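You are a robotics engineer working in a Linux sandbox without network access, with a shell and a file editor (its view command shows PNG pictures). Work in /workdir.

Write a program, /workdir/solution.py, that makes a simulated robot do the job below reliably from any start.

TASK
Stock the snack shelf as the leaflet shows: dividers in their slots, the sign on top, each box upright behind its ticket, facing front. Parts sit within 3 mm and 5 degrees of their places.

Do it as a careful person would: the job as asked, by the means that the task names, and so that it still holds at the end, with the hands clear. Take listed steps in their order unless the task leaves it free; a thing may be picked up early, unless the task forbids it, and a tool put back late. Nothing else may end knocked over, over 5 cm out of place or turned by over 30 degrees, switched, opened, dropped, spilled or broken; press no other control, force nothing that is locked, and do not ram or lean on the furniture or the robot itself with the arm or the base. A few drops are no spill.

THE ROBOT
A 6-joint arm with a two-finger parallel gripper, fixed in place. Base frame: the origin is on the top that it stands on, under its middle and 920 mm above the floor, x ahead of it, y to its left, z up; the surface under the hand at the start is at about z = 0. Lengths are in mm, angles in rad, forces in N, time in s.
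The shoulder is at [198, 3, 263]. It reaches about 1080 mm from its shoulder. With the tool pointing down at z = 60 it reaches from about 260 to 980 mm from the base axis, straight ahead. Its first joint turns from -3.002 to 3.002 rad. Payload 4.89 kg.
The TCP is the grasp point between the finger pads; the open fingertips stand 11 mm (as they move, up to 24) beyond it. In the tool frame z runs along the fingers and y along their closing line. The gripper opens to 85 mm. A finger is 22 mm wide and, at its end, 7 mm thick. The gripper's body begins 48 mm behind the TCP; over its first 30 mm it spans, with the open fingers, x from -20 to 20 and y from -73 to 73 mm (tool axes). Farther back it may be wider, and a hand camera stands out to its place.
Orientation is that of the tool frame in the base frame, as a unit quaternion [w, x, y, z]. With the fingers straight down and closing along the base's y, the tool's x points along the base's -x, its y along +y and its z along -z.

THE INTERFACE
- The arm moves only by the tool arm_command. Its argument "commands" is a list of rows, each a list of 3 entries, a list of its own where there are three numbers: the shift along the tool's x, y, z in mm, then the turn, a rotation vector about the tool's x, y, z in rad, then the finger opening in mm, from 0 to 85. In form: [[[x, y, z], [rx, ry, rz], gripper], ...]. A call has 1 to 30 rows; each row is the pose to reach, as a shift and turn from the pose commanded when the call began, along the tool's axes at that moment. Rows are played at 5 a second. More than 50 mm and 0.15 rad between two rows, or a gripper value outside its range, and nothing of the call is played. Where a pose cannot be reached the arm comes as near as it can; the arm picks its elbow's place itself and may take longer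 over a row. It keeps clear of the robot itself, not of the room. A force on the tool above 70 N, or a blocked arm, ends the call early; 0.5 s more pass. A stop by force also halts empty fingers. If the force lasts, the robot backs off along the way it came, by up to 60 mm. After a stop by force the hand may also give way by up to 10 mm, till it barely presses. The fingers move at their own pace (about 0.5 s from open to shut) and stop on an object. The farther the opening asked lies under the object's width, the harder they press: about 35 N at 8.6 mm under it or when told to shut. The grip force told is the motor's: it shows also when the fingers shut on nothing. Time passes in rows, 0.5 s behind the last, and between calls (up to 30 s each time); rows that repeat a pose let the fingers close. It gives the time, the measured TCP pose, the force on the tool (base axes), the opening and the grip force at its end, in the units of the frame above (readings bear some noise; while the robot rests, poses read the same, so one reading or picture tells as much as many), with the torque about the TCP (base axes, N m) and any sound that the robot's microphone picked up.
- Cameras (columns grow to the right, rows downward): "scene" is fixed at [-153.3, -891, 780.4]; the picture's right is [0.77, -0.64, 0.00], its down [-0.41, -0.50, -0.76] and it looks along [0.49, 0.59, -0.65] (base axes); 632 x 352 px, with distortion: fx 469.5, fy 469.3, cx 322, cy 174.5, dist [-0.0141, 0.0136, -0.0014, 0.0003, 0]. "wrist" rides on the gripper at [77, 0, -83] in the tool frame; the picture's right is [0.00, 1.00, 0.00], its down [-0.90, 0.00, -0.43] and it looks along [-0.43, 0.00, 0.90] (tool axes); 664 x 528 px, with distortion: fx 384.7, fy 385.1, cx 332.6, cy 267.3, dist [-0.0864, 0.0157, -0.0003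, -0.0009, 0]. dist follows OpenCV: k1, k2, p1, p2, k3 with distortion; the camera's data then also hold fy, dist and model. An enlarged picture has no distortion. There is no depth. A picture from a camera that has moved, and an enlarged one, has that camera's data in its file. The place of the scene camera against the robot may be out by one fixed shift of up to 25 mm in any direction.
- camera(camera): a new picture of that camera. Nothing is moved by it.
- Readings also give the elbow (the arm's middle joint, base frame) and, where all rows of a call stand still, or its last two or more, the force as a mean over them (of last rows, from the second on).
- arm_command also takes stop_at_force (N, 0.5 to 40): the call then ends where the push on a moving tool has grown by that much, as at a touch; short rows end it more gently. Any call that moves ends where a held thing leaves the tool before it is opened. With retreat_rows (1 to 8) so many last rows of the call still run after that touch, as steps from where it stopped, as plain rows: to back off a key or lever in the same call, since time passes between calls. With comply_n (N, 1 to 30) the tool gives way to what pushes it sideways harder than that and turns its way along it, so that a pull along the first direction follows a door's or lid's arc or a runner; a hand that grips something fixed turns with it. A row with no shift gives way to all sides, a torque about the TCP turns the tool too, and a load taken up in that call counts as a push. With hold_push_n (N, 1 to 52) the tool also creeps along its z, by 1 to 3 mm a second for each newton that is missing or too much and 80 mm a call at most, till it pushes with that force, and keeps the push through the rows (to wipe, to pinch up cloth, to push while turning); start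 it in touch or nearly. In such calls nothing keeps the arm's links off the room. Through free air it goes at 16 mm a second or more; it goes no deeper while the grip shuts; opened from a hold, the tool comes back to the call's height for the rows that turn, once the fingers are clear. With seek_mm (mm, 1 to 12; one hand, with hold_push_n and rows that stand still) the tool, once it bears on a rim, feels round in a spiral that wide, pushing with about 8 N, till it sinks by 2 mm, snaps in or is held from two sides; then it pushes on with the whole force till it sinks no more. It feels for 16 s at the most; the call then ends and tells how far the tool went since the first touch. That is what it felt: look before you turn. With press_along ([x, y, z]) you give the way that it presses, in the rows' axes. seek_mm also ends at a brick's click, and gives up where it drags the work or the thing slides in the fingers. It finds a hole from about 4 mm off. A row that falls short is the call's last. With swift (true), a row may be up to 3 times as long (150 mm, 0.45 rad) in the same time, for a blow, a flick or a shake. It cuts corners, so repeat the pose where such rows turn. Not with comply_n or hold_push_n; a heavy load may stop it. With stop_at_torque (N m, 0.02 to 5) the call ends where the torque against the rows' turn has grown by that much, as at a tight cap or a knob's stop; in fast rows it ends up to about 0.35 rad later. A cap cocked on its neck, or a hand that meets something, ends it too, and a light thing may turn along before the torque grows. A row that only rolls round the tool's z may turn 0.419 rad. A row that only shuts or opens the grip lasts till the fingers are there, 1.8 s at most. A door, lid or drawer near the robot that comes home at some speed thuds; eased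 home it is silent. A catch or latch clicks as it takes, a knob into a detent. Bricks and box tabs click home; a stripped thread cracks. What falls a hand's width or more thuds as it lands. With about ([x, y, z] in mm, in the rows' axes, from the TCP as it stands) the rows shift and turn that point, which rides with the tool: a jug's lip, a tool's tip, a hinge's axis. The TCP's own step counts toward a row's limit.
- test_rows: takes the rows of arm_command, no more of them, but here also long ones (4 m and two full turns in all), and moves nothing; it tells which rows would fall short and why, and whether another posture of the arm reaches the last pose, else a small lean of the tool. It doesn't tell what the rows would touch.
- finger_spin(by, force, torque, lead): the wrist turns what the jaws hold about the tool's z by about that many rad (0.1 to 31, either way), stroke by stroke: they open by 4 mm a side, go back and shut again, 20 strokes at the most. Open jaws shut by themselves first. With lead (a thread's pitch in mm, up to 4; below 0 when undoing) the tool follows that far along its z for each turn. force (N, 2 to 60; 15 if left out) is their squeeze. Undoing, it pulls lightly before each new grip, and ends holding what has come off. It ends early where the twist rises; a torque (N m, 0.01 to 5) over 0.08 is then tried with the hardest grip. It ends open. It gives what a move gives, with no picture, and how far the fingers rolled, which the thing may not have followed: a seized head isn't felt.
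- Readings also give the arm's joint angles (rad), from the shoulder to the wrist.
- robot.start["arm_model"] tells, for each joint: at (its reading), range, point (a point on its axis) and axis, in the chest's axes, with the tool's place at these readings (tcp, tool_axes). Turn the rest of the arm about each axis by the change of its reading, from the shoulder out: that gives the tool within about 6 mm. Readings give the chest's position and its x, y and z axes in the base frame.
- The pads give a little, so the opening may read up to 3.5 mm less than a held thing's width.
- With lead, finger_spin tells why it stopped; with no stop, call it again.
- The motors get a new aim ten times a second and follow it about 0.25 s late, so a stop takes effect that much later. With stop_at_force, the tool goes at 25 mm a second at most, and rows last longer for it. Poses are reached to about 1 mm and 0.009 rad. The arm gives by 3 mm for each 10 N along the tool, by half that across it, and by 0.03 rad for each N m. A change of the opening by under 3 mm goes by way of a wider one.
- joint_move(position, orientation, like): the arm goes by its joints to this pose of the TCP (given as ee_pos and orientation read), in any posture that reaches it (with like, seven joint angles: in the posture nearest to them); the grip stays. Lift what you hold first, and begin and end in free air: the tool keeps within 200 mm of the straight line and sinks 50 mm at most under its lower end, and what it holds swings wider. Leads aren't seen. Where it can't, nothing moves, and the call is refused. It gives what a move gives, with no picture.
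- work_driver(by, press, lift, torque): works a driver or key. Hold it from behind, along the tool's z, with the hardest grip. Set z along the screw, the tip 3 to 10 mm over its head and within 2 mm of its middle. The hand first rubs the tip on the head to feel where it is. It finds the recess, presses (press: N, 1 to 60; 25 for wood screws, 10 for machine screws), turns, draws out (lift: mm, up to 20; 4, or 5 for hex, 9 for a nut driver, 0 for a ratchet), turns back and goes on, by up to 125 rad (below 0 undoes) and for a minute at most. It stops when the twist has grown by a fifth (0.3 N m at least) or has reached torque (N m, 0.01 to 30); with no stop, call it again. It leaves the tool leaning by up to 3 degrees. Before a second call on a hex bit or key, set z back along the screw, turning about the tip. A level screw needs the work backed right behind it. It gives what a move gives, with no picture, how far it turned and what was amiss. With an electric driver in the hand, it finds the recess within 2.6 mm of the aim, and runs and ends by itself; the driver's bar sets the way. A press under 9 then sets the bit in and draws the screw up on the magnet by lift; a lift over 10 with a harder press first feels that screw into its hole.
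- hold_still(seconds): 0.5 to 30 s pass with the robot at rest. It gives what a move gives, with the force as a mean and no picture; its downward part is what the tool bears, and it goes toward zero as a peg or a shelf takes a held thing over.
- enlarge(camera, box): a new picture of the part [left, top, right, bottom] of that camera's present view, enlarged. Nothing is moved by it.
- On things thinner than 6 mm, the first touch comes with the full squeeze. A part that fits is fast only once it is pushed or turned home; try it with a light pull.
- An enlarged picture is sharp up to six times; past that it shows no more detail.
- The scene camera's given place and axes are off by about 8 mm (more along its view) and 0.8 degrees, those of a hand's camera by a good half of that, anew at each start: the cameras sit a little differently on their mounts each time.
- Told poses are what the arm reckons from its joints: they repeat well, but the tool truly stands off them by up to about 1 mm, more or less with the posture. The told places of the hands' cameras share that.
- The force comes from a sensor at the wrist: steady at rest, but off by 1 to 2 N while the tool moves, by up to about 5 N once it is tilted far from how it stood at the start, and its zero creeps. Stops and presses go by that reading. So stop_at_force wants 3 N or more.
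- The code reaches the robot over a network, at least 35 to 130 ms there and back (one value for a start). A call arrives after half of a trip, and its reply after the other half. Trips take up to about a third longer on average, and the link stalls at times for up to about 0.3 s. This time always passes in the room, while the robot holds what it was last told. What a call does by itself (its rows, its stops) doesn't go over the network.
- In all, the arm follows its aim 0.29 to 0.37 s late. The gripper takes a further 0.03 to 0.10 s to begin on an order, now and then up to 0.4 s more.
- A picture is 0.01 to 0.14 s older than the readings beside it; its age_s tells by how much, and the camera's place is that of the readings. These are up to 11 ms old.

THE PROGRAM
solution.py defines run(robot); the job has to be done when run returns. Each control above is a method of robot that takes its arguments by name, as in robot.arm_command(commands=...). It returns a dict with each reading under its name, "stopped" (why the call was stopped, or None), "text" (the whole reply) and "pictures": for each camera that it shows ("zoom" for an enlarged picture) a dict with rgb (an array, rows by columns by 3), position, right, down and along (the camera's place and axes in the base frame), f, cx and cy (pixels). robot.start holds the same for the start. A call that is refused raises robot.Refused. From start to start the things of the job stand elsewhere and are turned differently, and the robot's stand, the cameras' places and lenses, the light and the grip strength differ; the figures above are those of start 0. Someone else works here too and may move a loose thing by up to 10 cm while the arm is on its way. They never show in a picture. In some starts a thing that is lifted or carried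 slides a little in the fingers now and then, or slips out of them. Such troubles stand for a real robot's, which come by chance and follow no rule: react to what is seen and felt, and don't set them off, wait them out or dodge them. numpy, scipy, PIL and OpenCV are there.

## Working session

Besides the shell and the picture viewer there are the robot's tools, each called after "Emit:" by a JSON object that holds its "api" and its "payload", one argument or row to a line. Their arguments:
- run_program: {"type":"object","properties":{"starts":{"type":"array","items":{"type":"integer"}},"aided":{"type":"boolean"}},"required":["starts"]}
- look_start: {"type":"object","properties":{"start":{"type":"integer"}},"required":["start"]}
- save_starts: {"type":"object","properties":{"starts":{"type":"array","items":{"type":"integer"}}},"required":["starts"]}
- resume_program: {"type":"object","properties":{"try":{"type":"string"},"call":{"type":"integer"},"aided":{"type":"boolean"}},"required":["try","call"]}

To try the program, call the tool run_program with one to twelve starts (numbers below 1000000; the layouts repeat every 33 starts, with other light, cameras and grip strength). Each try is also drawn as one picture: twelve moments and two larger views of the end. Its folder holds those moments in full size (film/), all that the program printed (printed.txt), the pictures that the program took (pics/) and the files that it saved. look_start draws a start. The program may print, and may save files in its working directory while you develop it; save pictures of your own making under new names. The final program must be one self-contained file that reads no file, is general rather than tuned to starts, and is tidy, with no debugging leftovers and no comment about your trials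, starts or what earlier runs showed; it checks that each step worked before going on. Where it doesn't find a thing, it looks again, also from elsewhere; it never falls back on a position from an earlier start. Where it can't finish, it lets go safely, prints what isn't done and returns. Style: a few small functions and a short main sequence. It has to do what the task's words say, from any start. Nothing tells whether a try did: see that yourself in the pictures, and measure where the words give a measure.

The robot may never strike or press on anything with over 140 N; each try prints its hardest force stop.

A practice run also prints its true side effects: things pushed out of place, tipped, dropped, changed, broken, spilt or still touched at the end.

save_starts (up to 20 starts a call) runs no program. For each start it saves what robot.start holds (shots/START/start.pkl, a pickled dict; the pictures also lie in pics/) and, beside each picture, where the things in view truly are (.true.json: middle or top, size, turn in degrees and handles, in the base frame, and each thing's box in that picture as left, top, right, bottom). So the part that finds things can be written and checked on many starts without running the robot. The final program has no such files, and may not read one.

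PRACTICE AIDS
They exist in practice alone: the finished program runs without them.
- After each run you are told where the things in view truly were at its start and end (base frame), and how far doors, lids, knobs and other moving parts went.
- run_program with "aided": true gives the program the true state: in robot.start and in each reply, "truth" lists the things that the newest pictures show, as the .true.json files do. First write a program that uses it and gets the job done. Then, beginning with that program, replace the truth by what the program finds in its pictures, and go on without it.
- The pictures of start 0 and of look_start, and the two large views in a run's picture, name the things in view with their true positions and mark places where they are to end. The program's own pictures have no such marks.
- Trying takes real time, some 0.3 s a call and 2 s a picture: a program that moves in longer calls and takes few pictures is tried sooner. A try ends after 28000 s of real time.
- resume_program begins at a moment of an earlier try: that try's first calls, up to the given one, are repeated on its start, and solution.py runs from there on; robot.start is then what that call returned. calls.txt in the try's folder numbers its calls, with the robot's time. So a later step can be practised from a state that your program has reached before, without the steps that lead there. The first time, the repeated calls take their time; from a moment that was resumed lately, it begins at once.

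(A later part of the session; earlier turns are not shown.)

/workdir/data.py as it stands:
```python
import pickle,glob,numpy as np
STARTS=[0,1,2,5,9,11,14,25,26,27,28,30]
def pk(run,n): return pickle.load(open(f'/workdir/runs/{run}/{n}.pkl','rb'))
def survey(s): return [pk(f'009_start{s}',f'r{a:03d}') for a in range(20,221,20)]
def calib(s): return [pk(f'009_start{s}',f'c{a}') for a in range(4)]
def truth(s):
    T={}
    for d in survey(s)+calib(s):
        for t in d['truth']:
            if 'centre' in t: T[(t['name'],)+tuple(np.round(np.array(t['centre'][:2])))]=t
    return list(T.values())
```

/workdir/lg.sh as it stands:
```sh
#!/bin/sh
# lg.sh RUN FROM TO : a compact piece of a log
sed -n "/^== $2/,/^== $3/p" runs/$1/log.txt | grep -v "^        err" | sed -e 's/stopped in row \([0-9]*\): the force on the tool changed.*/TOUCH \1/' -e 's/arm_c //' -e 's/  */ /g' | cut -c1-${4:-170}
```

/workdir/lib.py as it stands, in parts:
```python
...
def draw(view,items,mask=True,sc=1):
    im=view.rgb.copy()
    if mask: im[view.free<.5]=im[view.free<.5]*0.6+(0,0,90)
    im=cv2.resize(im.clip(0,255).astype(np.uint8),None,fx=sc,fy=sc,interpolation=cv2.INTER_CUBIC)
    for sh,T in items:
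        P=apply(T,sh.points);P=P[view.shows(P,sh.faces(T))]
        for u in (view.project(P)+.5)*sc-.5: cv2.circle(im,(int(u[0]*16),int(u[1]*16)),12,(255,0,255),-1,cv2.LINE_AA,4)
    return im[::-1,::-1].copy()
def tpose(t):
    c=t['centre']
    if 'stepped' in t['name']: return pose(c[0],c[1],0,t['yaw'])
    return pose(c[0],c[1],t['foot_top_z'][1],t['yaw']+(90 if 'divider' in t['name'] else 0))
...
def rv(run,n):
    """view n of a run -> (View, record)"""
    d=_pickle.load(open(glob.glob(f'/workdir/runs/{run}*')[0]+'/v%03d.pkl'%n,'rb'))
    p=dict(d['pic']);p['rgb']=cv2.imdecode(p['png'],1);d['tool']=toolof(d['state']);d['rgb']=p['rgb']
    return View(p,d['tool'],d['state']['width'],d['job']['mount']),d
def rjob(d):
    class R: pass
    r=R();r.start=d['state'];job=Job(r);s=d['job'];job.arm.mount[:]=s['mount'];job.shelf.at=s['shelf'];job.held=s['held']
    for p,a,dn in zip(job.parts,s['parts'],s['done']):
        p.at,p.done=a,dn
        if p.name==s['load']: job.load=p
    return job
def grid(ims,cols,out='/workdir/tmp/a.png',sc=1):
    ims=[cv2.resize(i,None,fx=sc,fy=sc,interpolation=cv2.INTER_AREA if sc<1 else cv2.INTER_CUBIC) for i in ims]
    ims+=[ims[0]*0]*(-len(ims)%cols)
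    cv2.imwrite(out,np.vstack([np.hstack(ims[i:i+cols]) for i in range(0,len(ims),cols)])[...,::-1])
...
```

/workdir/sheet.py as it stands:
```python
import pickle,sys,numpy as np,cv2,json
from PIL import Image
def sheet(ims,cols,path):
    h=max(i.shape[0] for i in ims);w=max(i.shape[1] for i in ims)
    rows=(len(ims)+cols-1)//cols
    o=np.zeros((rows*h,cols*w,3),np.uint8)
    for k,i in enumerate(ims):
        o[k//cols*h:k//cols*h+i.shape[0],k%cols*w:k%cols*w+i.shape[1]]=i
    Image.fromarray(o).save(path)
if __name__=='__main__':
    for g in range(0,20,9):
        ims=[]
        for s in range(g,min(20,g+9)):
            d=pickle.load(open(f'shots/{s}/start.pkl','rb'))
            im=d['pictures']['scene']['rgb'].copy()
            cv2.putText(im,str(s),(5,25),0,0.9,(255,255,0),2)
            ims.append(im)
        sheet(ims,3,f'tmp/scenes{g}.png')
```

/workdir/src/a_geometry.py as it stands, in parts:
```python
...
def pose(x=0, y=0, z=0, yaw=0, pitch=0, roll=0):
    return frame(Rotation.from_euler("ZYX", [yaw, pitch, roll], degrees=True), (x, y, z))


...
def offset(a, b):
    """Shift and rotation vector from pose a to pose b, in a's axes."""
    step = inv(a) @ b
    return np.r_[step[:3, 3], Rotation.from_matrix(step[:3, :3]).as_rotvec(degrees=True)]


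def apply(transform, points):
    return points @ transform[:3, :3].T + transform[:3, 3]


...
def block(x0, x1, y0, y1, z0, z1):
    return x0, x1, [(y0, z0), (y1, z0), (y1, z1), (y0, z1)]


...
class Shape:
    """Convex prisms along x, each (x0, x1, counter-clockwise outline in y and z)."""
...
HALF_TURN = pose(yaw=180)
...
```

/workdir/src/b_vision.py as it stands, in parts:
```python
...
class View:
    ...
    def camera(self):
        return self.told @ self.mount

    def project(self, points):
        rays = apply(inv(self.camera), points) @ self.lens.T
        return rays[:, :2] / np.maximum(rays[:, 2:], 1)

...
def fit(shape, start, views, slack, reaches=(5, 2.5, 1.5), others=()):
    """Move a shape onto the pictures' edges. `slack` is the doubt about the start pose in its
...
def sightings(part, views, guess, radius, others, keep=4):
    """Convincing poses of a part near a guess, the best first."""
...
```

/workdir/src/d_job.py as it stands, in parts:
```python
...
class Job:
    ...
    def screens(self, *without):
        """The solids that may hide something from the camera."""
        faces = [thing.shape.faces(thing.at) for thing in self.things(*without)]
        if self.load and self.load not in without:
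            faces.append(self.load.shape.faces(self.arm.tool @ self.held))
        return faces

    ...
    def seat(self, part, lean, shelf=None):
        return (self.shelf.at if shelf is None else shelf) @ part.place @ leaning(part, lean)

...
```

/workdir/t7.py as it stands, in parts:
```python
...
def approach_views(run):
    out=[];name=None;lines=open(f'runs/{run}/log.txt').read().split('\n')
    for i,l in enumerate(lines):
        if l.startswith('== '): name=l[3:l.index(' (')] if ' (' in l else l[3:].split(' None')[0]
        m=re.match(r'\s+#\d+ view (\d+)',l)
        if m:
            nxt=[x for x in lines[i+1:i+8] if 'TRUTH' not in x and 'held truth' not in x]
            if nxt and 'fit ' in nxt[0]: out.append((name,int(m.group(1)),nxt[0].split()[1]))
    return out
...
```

```bash
cd /workdir && ./lg.sh 014_start4 sign pretzels 900; grep -h "SEEK" runs/014_start*/log.txt | cut -c1-60; grep -A14 "== wafers" runs/014_start4/log.txt | cut -c1-150 | tail -5; tail -32 runs/014_start4/log.txt | head -14 | cut -c1-200
```

```text
== sign (447.3 412.8 148.7 | -80.4) real 700 cpu 50
 plan flip False lean 0 pick [ 38.3 0. 9.1 0. -20. 0. ] at (447.3 412.8 148.7 | -80.4)
 #216 n=24 t=416 [377.9, 25.7, 241.6] F [-0.1, -1.5, 0.3] w 60.9 0.2 
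 #217 n=24 t=422 [369.3, 257.9, 341.1] F [-0.4, -1.0, -0.7] w 60.9 0.0 
 #218 n=1 t=423 [368.7, 258.0, 340.1] F [-0.4, -1.8, -0.5] w 60.9 0.1 
 #219 joint n=0 t=428 [368.8, 258.3, 339.9] F [-0.5, -1.3, -0.4] w 60.9 0.1 
 #221 n=9 t=431 [363.4, 437.5, 214.8] F [0.6, -1.0, 0.9] w 60.9 0.1 
 #222 view 46
 fit sightings [-6.6 -0.8 -0.3 -0. -0. -0. ] support 0.75 (447.7 412.5 148.4 | 99.5)
 fit sightings [ 6.6 0.8 -0.3 0. 0. -0. ] support 0.75 (447.7 412.5 148.4 | -80.5)
 #223 n=6 t=434 [441.8, 450.2, 214.9] F [0.0, -0.5, 0.5] w 17.7 0.0 
 #224 n=4 t=435 [441.0, 449.5, 184.2] F [0.5, -0.4, 0.5] w 17.7 0.1 
 #225 n=10 t=438 [441.7, 451.1, 139.6] F [0.8, -0.8, 0.4] w 17.7 0.0 
 #226 n=3 t=440 [441.5, 451.0, 139.6] F [0.2, -1.2, 0.7] w 4.1 26.7 
 #227 n=5 t=441 [441.4, 450.8, 164.2] F [1.1, -0.2, -0.4] w 4.1 27.5 
 #228 view 47
 #230 n=15 t=445 [414.2, 62.5, 268.1] F [0.8, -0.2, 0.0] w 4.1 27.1 
 #231 view 48
 fit check_hold [ 0.1 0.9 1. 0. -0.7 -0. ] support 0.89 (413.2 24.1 278.3 | -92.9)
 fit track_shelf [ 0.2 -0.5 -0.2 0. 0. 0.3] support 0.79 (342.0 27.3 -0.4 | -92.7)
 #232 n=2 t=446 [412.0, 62.8, 268.1] F [1.4, -0.3, 0.4] w 4.1 27.2 
 #233 n=24 t=451 [413.0, 62.6, 221.7] F [0.0, -0.3, 1.7] w 4.1 27.0 TOUCH 19
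 SEEK clock: 457.9 | ee_pos: [411.9, 65.6, 222.1] | orientation: [0.125, 0.712, 0.679, -0.128] | contact_force: [0.4, -1.7, 1.7] | mean force: [0.78, -0.58, 7.95] | ft_torque: [0.24, -0.03, -0.05] | width: 4.1 | grasp_force: 26.2 | joint angles: [0.047, -0.127, 0.0, 2.334, 2.176, 1.929, 1.67] | elbow: [6.1, 3.9, 684.9] | joints allow a turn about the tool's z of: [1.396, -4.712] | the tool went since the first touch: [-0.6, 3.1, 0.7] | chest posi
 #234 n=10 t=458 [411.9, 65.6, 222.1] F [0.4, -1.7, 1.7] w 4.1 26.2 stopped in row 10: it sank and bears again, or is held from two sides; the commanded pose is now the measured one 
 lower True short [-3.2 -0.5 6. 0.3 -1.3 0. ]
 #235 n=3 t=460 [411.9, 65.6, 222.1] F [0.5, -1.3, 0.9] w 13.9 0.1 
 #236 n=5 t=461 [411.2, 65.6, 266.8] F [0.6, -0.6, 0.7] w 13.9 0.1 
 #238 n=4 t=463 [491.5, 61.3, 298.4] F [-0.6, -1.1, 0.8] w 60.9 0.0 
 #239 view 49
 fit verify [ 1.2 1.7 2.3 -1.2 0.1 0.5] support 0.87 (413.4 22.6 229.0 | -92.4)
== pretzels (378.7 459.1 104.0 | -81.2) real 780 cpu 52
   SEEK clock: 112.0 | ee_pos: [366.4, 132.4, 129.8] | orien
   SEEK clock: 149.7 | ee_pos: [362.1, 54.9, 117.8] | orient
   SEEK clock: 198.6 | ee_pos: [357.0, -24.9, 116.8] | orien
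   SEEK clock: 237.4 | ee_pos: [356.2, -87.7, 112.9] | orien
   SEEK clock: 284.3 | ee_pos: [292.6, 167.5, 48.2] | orient
   SEEK clock: 370.0 | ee_pos: [283.2, 6.1, 57.4] | orientat
   SEEK clock: 457.9 | ee_pos: [411.9, 65.6, 222.1] | orient
   SEEK clock: 100.7 | ee_pos: [385.8, 89.2, 126.6] | orient
   SEEK clock: 113.8 | ee_pos: [385.2, 91.4, 112.6] | orient
   SEEK clock: 456.1 | ee_pos: [435.8, 21.9, 168.8] | orient
  plan flip False lean 9 pick [0.  0.  8.7 0.  0.  0. ] at (307.9 460.7 99.8 | -79.3)
   #352 arm_c n=2 t=604 [308.1, 461.2, 165.7] F [0.6, -2.1, -0.6] w 60.0 0.0  
        err [ 0.2  0.5 -0.4] [ 1.  2. -4.] dz
   #353 view 70
     fit sightings [ 0.1  0.4  0.  -0.   0.   1.5] support 0.50 (308.3 465.1 99.8 | -82.3)
  File "solution.py", line 885, in run
    job.stock(part)
    ~~~~~~~~~^^^^^^
  File "solution.py", line 956, in _st
    try: _stock(self, part)
         ~~~~~~^^^^^^^^^^^^
  File "solution.py", line 869, in stock
    self.put(part, plan)
    ~~~~~~~~^^^^^^^^^^^^
  File "solution.py", line 830, in put
    if self.lower(self.seat(part, plan.lean, self.track_shelf(view))):
       ~~~~~~~~~~^^^^^^^^^^^^^^^^^^^^^^^^^^^^^^^^^^^^^^^^^^^^^^^^^^^^
  File "solution.py", line 942, in g
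    r = f(self, *a, **k)
```

```bash
cd /workdir && ./lg.sh 014_start4 "back divider 1" sign 900 | grep -v "fit sightings\|track_shelf\|view\|plan flip" | sed -e 's/SEEK.*\(mean force[^|]*\).*\(the tool went[^|]*\).*/SEEK \1 \2/' | awk '/^ #/ && !/TOUCH|stopped|w [0-9]\./ {next} {print}' | cut -c1-175
```

```text
== back divider 1 (290.7 -344.9 55.9 | -179.1) real 99 cpu 41
 #46 n=3 t=81 [292.0, -344.7, 63.5] F [-0.1, -2.8, 0.4] w 4.1 27.1 
 #47 n=5 t=82 [292.0, -344.3, 88.1] F [-0.4, -1.3, -0.1] w 4.1 27.0 
 held truth - belief [-1.8 0.2 0.3] -89.0 0
 #50 n=24 t=88 [398.5, 42.7, 197.9] F [0.0, -1.1, 0.0] w 4.1 27.3 
 #51 n=7 t=90 [368.3, 131.2, 168.4] F [0.3, -0.8, 0.3] w 4.1 27.1 
 held truth - belief [ 1.4 -0.3 -7. ] 87.0 1
 fit check_hold [-0.1 0.6 -1.4 0. 0.5 -0. ] support 0.89 (368.3 131.8 159.7 | -3.2)
 #53 n=2 t=92 [368.7, 129.8, 168.2] F [-0.2, -0.5, 0.3] w 4.1 26.8 
 #54 n=19 t=95 [367.2, 129.5, 131.0] F [0.4, -0.2, 1.0] w 4.1 27.4 TOUCH 14
 SEEK mean force: [-0.53, -0.51, 7.28]  the tool went since the first touch: [-0.8, 3.0, -1.1] 
 #55 n=10 t=112 [366.4, 132.4, 129.8] F [-3.6, -4.9, 7.3] w 4.1 27.5 
 lower True short [-1.7 2.5 5.4 -1.4 0.3 -0. ]
 fit verify [-0. 2.7 -0.2 -2.1 1.1 0.2] support 0.73 (368.3 132.9 115.6 | -2.7)
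== back divider 2 (290.2 -315.4 56.0 | -178.7) real 222 cpu 42
 #68 n=3 t=132 [291.5, -313.9, 53.7] F [-0.2, -1.6, 0.6] w 4.1 26.7 
 #69 n=5 t=134 [291.5, -314.0, 79.0] F [-0.2, -0.3, -0.9] w 4.1 26.8 
 held truth - belief [-1.5 -0.2 -0.6] -89.0 0
 #72 n=24 t=140 [380.7, -12.8, 185.0] F [-0.3, -2.0, -0.6] w 4.1 27.0 
 #73 n=7 t=142 [363.8, 56.0, 158.7] F [0.0, -1.5, 0.3] w 4.1 26.6 
 held truth - belief [ 1.3 -0. -4.3] 87.0 1
 fit check_hold [ 0. 0.9 0.9 0. -0.1 -0. ] support 0.84 (363.9 56.9 162.2 | -3.0)
 #75 n=2 t=143 [363.8, 54.9, 158.4] F [-0.2, -0.6, 0.0] w 4.1 26.8 
 #76 n=19 t=145 [364.3, 54.7, 144.0] F [-0.6, -1.0, 1.0] w 4.1 26.9 TOUCH 5
 SEEK mean force: [-0.69, -1.14, 3.93]  the tool went since the first touch: [-1.9, 0.5, -26.0] 
 #77 n=10 t=150 [362.1, 54.9, 117.8] F [-0.7, -1.1, 1.2] w 4.1 27.2 stopped in row 10: it sank and bears again, or is held from two sides; the commanded pose is now the measur
 lower True short [-1.7 -0.4 5.6 0.1 -0.3 0.1]
 fit verify [-0.7 0.7 0.2 -0.2 -0. 0.4] support 0.73 (363.6 56.4 116.0 | -2.6)
== back divider 3 (288.8 -255.3 55.7 | -178.7) real 285 cpu 44
 #90 n=3 t=169 [289.9, -255.2, 52.7] F [-0.5, -0.1, -0.4] w 4.1 27.6 
 #91 n=5 t=171 [289.9, -255.1, 77.9] F [-0.6, -1.3, -0.1] w 4.1 27.3 
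 #94 n=24 t=177 [359.5, -70.6, 186.8] F [0.0, -1.2, -0.4] w 4.1 27.4 
 #95 n=7 t=179 [359.5, -25.1, 158.7] F [0.2, -0.4, 0.3] w 4.1 26.8 
 fit check_hold [ 0.1 0.4 1.9 0. -0.2 -0. ] support 0.84 (359.6 -24.7 163.2 | -3.1)
 #97 n=2 t=180 [359.4, -25.0, 158.7] F [-0.4, -1.1, 0.4] w 4.1 26.9 
 #98 n=20 t=182 [359.2, -25.2, 132.9] F [-0.2, -1.2, -0.3] w 4.1 27.0 TOUCH 8
 SEEK mean force: [-2.58, -0.76, 5.73]  the tool went since the first touch: [-1.9, 0.6, -0.2] 
 #99 n=10 t=199 [357.0, -24.9, 116.8] F [1.5, -1.1, 0.6] w 4.1 27.1 stopped in row 10: it sank and bears again, or is held from two sides; the commanded pose is now the measur
 lower True short [-2.9 0.2 5.5 -0.4 -1.7 -0.1]
 fit verify [-0.9 -0.2 0.1 0.2 -0.2 -0.3] support 0.60 (359.2 -24.9 115.9 | -3.2)
== back divider 4 (257.2 313.7 55.7 | -168.6) real 366 cpu 45
 #112 n=3 t=219 [258.0, 313.8, 52.9] F [-0.2, -2.6, 0.5] w 4.1 27.1 
 #113 n=5 t=221 [257.9, 313.9, 78.2] F [0.2, -1.2, 0.2] w 4.1 26.7 
 held truth - belief [-0.9 0. 0.2] -81.0 0
 #116 n=24 t=227 [376.5, 15.7, 187.2] F [-0.1, -1.1, -0.3] w 4.1 26.8 
 #117 n=9 t=229 [356.7, -87.3, 158.4] F [0.1, -1.7, 0.2] w 4.1 26.8 
 held truth - belief [ 1.3 -0.7 1. ] 87.0 0
 fit check_hold [ 0. 0.6 1.9 0. -0.1 -0. ] support 0.74 (356.8 -86.7 162.9 | -2.8)
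 #119 n=2 t=230 [357.4, -87.7, 158.5] F [-0.4, -1.0, 0.2] w 4.1 27.1 
 #120 n=20 t=232 [357.6, -87.9, 138.9] F [0.0, -1.2, 1.1] w 4.1 27.6 TOUCH 7
 SEEK mean force: [-0.23, -0.91, 3.91]  the tool went since the first touch: [-1.1, 0.1, -25.8] 
 #121 n=10 t=237 [356.2, -87.7, 112.9] F [0.8, -1.4, 0.2] w 4.1 27.1 stopped in row 10: it sank and bears again, or is held from two sides; the commanded pose is now the measu
 lower True short [-0.8 -0.2 1.6 0.4 0.3 -0.4]
 fit verify [ 0.1 -0.2 0.6 0.2 -0.1 -0.5] support 0.61 (356.9 -87.5 116.4 | -3.5)
== front divider 1 (289.3 -285.3 55.9 | -178.9) real 427 cpu 46
 #134 n=3 t=258 [290.8, -285.5, 52.9] F [-0.8, 0.8, -0.2] w 4.1 26.7 
 #135 n=5 t=259 [290.7, -285.5, 77.6] F [0.6, -0.1, -0.4] w 4.1 27.0 
 held truth - belief [-1.6 -0.4 0.8] -88.0 0
 #138 n=24 t=265 [339.6, 93.9, 188.1] F [-0.2, -1.0, 0.5] w 4.1 26.6 
 #139 n=9 t=268 [294.9, 168.0, 102.2] F [0.6, -1.4, -0.1] w 4.1 26.6 
 held truth - belief [ 2. -0. 0.2] 87.0 0
 fit check_hold [ 0.2 0.8 4.6 0. -0.7 -0. ] support 0.79 (295.1 168.7 109.5 | -3.2)
 #141 n=2 t=269 [294.3, 166.8, 102.3] F [0.0, -1.3, 0.4] w 4.1 27.2 
 #142 n=20 t=272 [293.7, 167.7, 57.1] F [0.5, -1.1, -0.7] w 4.1 26.6 TOUCH 15
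 SEEK mean force: [-0.99, -1.11, 7.08]  the tool went since the first touch: [-1.1, -0.2, -8.8] 
 #143 n=10 t=284 [292.6, 167.5, 48.2] F [0.0, -1.6, 2.1] w 4.1 27.0 
 lower True short [-1.7 -0.2 -4.3 0.2 0.2 0.4]
 fit verify [-2. 0.7 -0.2 -0.3 -0.1 0.9] support 0.81 (292.9 168.9 59.6 | -2.1)
== front divider 2 (247.1 372.8 55.8 | -169.0) real 512 cpu 47
 #156 n=3 t=306 [243.6, 371.5, 53.1] F [-0.5, -0.6, 0.2] w 4.1 26.8 
 #157 n=5 t=308 [243.6, 371.4, 77.7] F [-0.1, -1.4, -0.5] w 4.1 26.6 
 held truth - belief [-0.8 -0.3 0.3] -80.0 0
 #160 n=24 t=314 [305.5, 148.5, 168.5] F [0.5, -0.8, -0.1] w 4.1 27.0 
 #161 n=10 t=316 [295.2, 80.8, 102.0] F [-0.2, -0.9, 0.4] w 4.1 27.2 
 held truth - belief [ 1. -0. -0.] 87.0 0
 fit check_hold [ 0.2 0.8 2.4 0. -0.8 -0. ] support 0.79 (291.2 81.8 107.4 | -2.9)
 #163 n=2 t=317 [293.5, 80.7, 101.8] F [0.2, -1.1, -0.9] w 4.1 27.0 
 #164 n=20 t=321 [293.1, 80.6, 57.4] F [-0.6, -1.0, -0.1] w 4.1 27.4 TOUCH 16
 lower True short [-0.4 0.2 3.2 0.2 -0.2 -0.1]
 fit verify [-0.8 0.6 0.4 0.1 0.3 0.4] support 0.72 (289.6 82.2 60.2 | -2.6)
== front divider 3 (262.0 284.3 55.7 | -167.9) real 570 cpu 48
 #179 n=3 t=348 [263.2, 284.3, 53.4] F [0.4, -2.0, 0.2] w 4.1 27.1 
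 #180 n=5 t=350 [262.8, 284.7, 78.0] F [0.1, -0.6, -1.3] w 4.1 27.3 
 held truth - belief [-1.8 -0.7 0.4] -81.0 0
 #183 n=24 t=356 [304.9, 69.8, 167.5] F [0.9, -0.5, -0.3] w 4.1 27.5 
 #184 n=10 t=358 [285.5, 7.3, 101.7] F [1.0, -1.3, 0.5] w 4.1 27.4 
 held truth - belief [ 1.5 -0.3 -0.3] 87.0 0
 fit check_hold [ 0.2 0.7 3.9 0. -0.8 -0. ] support 0.81 (285.8 8.0 108.3 | -2.9)
 #186 n=2 t=359 [286.5, 6.7, 101.9] F [0.1, -0.5, 0.5] w 4.1 27.3 
 #187 n=20 t=363 [285.1, 6.0, 57.8] F [0.1, -1.1, 1.1] w 4.1 27.0 TOUCH 15
 SEEK mean force: [-0.22, -0.33, 7.06]  the tool went since the first touch: [-2.1, 0.4, -0.2] 
 #188 n=10 t=370 [283.2, 6.1, 57.4] F [1.2, 0.6, 0.6] w 4.1 26.9 stopped in row 10: it sank and bears again, or is held from two sides; the commanded pose is now the measured 
 lower True short [-2.8 -0.2 4.1 -0.7 -1. -0.1]
 fit verify [-1.5 -0.1 -0. -0.1 0.2 0.6] support 0.73 (285.1 7.1 59.8 | -2.3)
== front divider 4 (252.3 343.2 55.7 | -169.6) real 647 cpu 49
 #201 n=3 t=390 [253.0, 343.2, 52.9] F [-0.7, -1.2, 0.0] w 4.1 26.7 
 #202 n=5 t=392 [252.5, 343.1, 78.0] F [-0.7, -0.8, 0.5] w 4.1 27.2 
 held truth - belief [-1.4 -0.2 0.4] -80.0 0
 #205 n=24 t=398 [328.0, 1.3, 187.7] F [-0.3, -0.2, 0.5] w 4.1 27.7 
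 #206 n=11 t=401 [282.4, -88.8, 101.8] F [0.4, -1.4, -0.3] w 4.1 27.0 
 held truth - belief [ 1.5 -0.2 0.6] 87.0 0
 fit check_hold [ 0.2 0.7 3.8 0. -0.8 -0. ] support 0.82 (282.6 -88.1 108.2 | -3.0)
 #208 n=2 t=402 [280.9, -90.4, 102.0] F [-0.2, -1.6, -1.0] w 4.1 27.3 
 #209 n=20 t=406 [281.4, -90.0, 56.9] F [0.3, -0.8, 0.4] w 4.1 26.9 TOUCH 16
 lower True short [0.1 0. 3.6 0.1 0.1 0.2]
 fit verify [-0.2 -2.5 -0.2 1.6 0.5 0.3] support 0.66 (281.1 -91.8 59.6 | -2.7)
== sign (447.3 412.8 148.7 | -80.4) real 700 cpu 50
```

```bash
cd /workdir && cat >> lib.py <<'E'
def crop(view,items,centre,half=60,sc=5,mask=False):
    im=draw(view,items,mask,sc)[::-1,::-1]
    u,v=(view.project(np.array([centre],float))[0]*sc).astype(int);h=half*sc
    return cv2.copyMakeBorder(im,h,h,h,h,0)[v:v+2*h,u:u+2*h][::-1,::-1].copy()
E
python -c "
from lib import *
from t7 import approach_views
A=approach_views('014_start4');print([a for a in A if 'divider' in a[0]][:16])
ims=[]
for name,n,kind in [a for a in A if 'divider' in a[0]][3:9]:
    v,d=rv('014_start4',n);j=rjob(d);p=[p for p in j.parts if p.name==name][0]
    T=d['tool']@j.held if j.load else p.at
    if kind=='sightings': T=sightings(p,[v],T,12,j.screens(p),2)[0]
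    if kind=='verify': T=j.seat(p,0)
    ims.append(crop(v,[(p.shape,T)],apply(T,np.array([0,0,-24.])),70 if j.load else 70,4))
grid(ims,3)"
```

```text
Traceback (most recent call last):
  File "<string>", line 4, in <module>
    A=approach_views('014_start4');print([a for a in A if 'divider' in a[0]][:16])
                                                          ^^^^^^^^^^^^^^^^^
TypeError: argument of type 'NoneType' is not iterable
```

View /workdir/tmp/a.png

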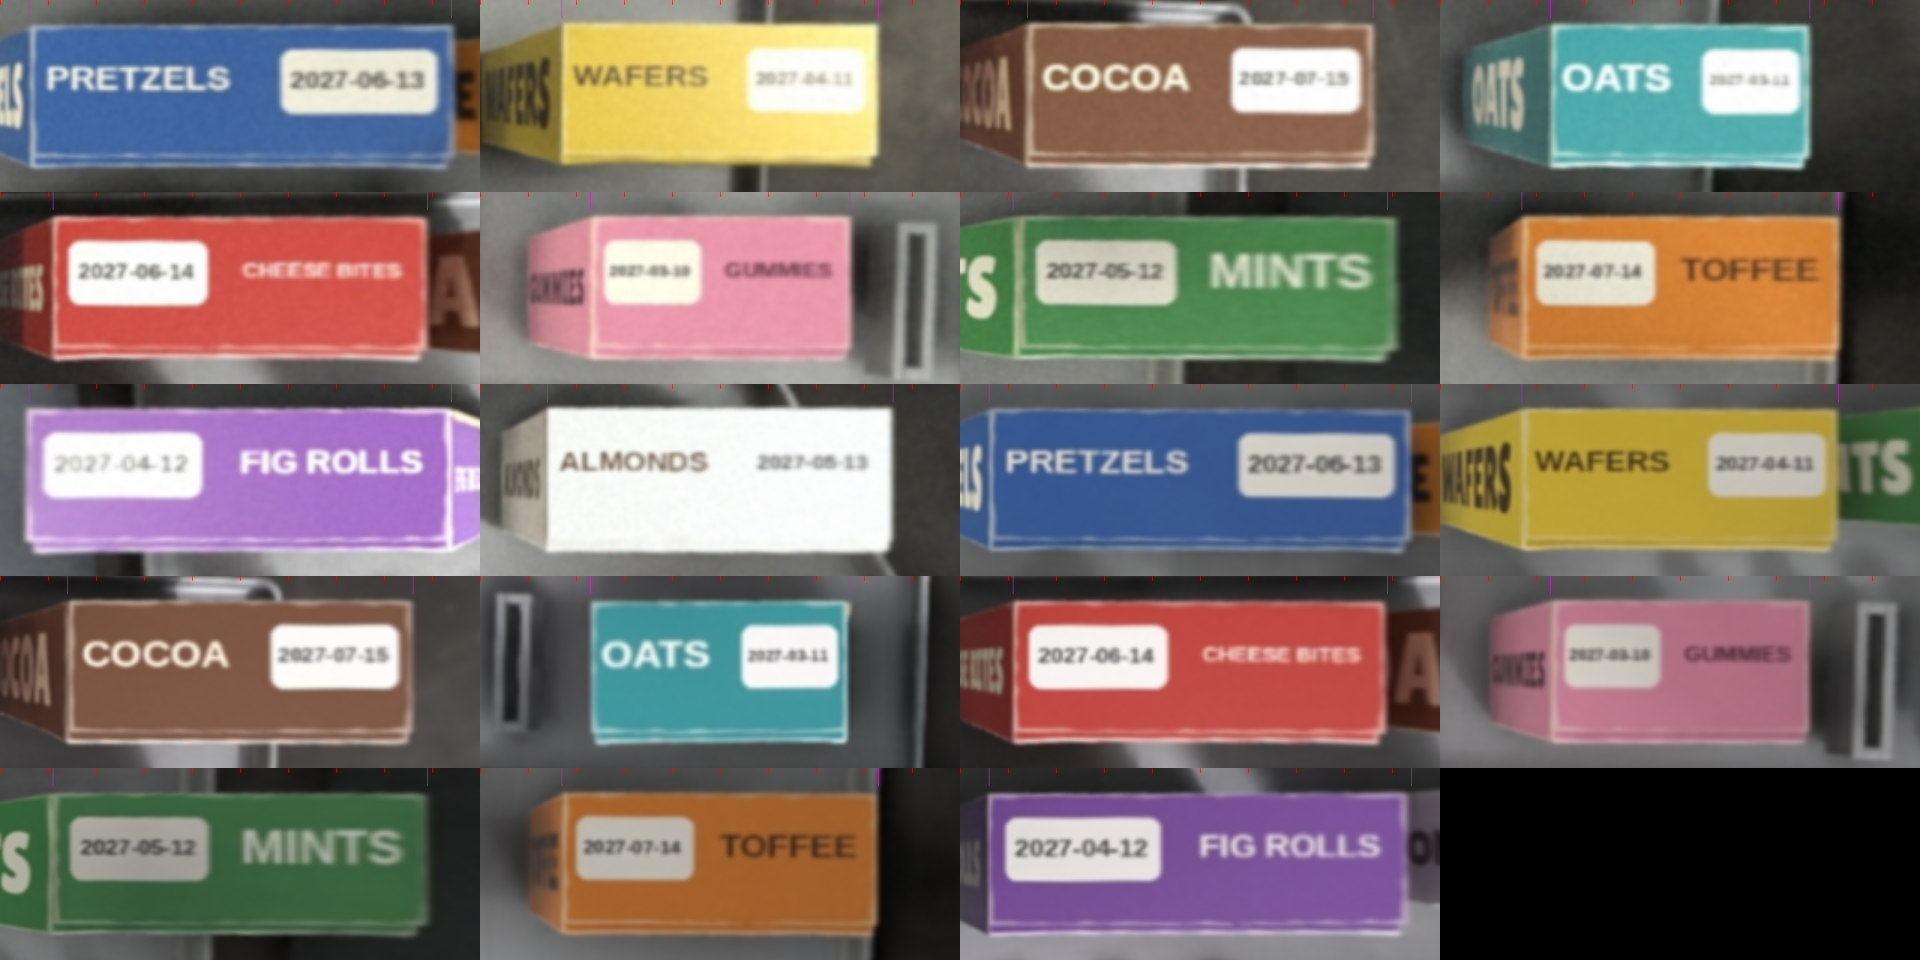

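```bash
cd /workdir && sed -i "s/out=\[\];name=None/out=[];name=''/" t7.py && python -c "
from lib import *
from t7 import approach_views
A=approach_views('014_start4');print([a for a in A if 'divider' in a[0]][:16])
ims=[]
for name,n,kind in [a for a in A if 'divider' in a[0]][3:6]+[a for a in A if 'divider' in a[0]][12:15]:
    v,d=rv('014_start4',n);j=rjob(d);p=[p for p in j.parts if p.name==name][0]
    T=d['tool']@j.held if j.load else p.at
    if kind=='sightings': T=sightings(p,[v],T,12,j.screens(p),2)[0]
    if kind=='verify': T=j.seat(p,0)
    ims.append(crop(v,[(p.shape,T)],apply(T,np.array([0,0,-24.])),70 if j.load else 70,4))
grid(ims,3)"
```

```text
[('back divider 1', 14, 'sightings'), ('back divider 1', 16, 'check_hold'), ('back divider 1', 17, 'verify'), ('back divider 2', 18, 'sightings'), ('back divider 2', 20, 'check_hold'), ('back divider 2', 21, 'verify'), ('back divider 3', 22, 'sightings'), ('back divider 3', 24, 'check_hold'), ('back divider 3', 25, 'verify'), ('back divider 4', 26, 'sightings'), ('back divider 4', 28, 'check_hold'), ('back divider 4', 29, 'verify'), ('front divider 1', 30, 'sightings'), ('front divider 1', 32, 'check_hold'), ('front divider 1', 33, 'verify'), ('front divider 2', 34, 'sightings')]
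```

View /workdir/tmp/a.png

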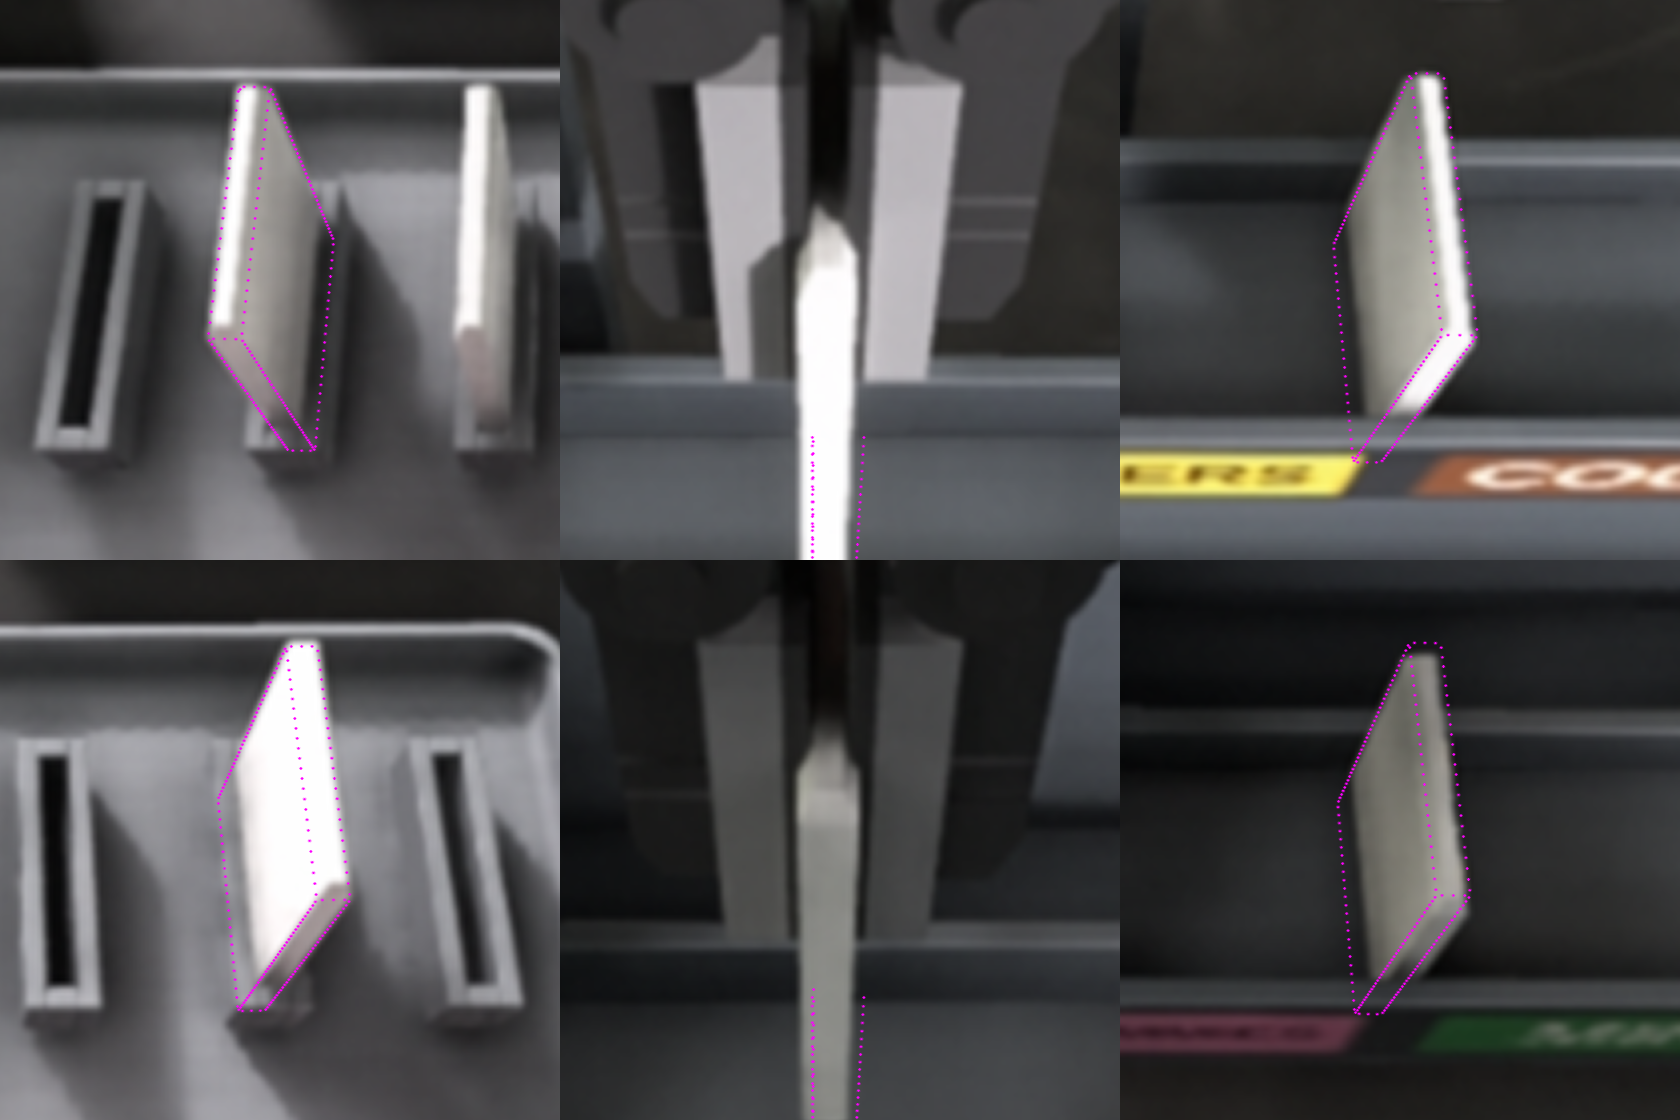

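```bash
cd /workdir && cat > t8.py <<'E'
from lib import *
from t7 import approach_views
import copy
def only(sh,m):
    s=copy.copy(sh);s.points,s.ways=sh.points[m],sh.ways[m];return s
full=Shape([block(-17,17,-2,2,-52,0)],1.4);P,W=full.points,full.ways
corner=(abs(P[:,0])>14.9)&(P[:,2]>-2.1)
top=Shape([block(-17,17,-2,2,-38,0)],1.4);Q=top.points
bev=Shape([block(-16.8,16.8,-1.8,1.8,-52,0)],1.4);B=bev.points
S=dict(full=full,up=only(full,P[:,2]>-36),upc=only(full,(P[:,2]>-36)&~corner),top=top,bev=only(bev,(B[:,2]>-36)&~((abs(B[:,0])>14.9)&(B[:,2]>-2.1))))
for run in ['014_start4','014_start5','013_start5','011_start4']:
  res={k:[] for k in S}
  for name,n,kind in approach_views(run):
    if 'divider' not in name or kind!='sightings': continue
    v,d=rv(run,n);j=rjob(d);p=[p for p in j.parts if p.name==name][0]
    tr=[tpose(t) for t in d['truth'] if 'divider' in t['name'] and t['tilt']<3 and norm(t['centre'][:2]-p.at[:2,3])<8]
    if not tr: continue
    T=tr[0]
    if apply(inv(T),v.camera[:3,3])[0]<0: T=T@HALF_TURN
    sg=np.sign(apply(inv(T),v.camera[:3,3])[1])
    for k,sh in S.items():
        w,sup=fit(sh,T@pose(1,-.5),[v],(3,3,.3,0,0,4),others=j.screens(p));e=offset(T,w);res[k].append([e[0],e[1]*sg,e[2],e[5],sup])
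  for k in S: r=np.array(res[k]);print(run,k,len(r),r.mean(0),r.std(0))
E
python t8.py
```

```text
014_start4 full 7 [ 0.67  0.26  0.01 -0.28  0.6 ] [1.48 0.8  0.01 1.18 0.05]
014_start4 up 7 [ 0.1  -0.2   0.01 -0.27  0.65] [2.25 1.41 0.02 1.78 0.09]
014_start4 upc 7 [-0.96 -0.9   0.02 -0.02  0.64] [2.33 1.62 0.02 2.3  0.08]
014_start4 top 7 [1.3  0.68 0.01 0.08 0.71] [0.37 0.41 0.01 0.49 0.07]
014_start4 bev 7 [-0.59 -0.54  0.02 -0.17  0.67] [1.7  1.17 0.01 2.51 0.08]
014_start5 full 14 [ 0.36 -1.21  0.02 -4.38  0.51] [1.2  1.4  0.01 4.09 0.04]
014_start5 up 14 [ 0.37 -1.15  0.02 -4.31  0.57] [1.14 1.34 0.01 4.27 0.04]
014_start5 upc 14 [ 0.51 -1.02  0.01 -4.19  0.57] [1.18 1.38 0.01 4.26 0.04]
014_start5 top 14 [ 1.41  0.25  0.02 -1.6   0.61] [1.19 0.62 0.01 1.99 0.07]
014_start5 bev 14 [ 0.13 -1.13  0.02 -4.38  0.61] [1.12 1.09 0.01 4.8  0.05]
013_start5 full 11 [0.31 0.55 0.   0.22 0.78] [1.04 0.63 0.   0.78 0.03]
013_start5 up 11 [-0.03  0.56  0.01  0.27  0.86] [0.88 0.62 0.01 0.78 0.04]
013_start5 upc 11 [ 1.5   0.55 -0.    0.24  0.86] [0.52 0.65 0.   0.76 0.04]
013_start5 top 11 [0.02 0.56 0.01 0.28 0.85] [0.85 0.62 0.01 0.81 0.05]
013_start5 bev 11 [2.33 0.53 0.   0.24 0.84] [0.37 0.59 0.   0.86 0.05]
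011_start4 full 5 [ 1.03 -0.09  0.   -0.8   0.79] [0.42 0.48 0.01 2.54 0.11]
011_start4 up 5 [ 0.27  0.16 -0.    0.71  0.85] [0.67 0.09 0.01 0.85 0.04]
011_start4 upc 5 [ 2.02  0.16 -0.    0.35  0.86] [1.07 0.06 0.   0.96 0.06]
011_start4 top 5 [-0.08  0.14  0.    0.69  0.85] [0.52 0.1  0.01 0.87 0.03]
011_start4 bev 5 [2.38 0.14 0.   0.6  0.82] [0.86 0.08 0.   1.29 0.05]
```

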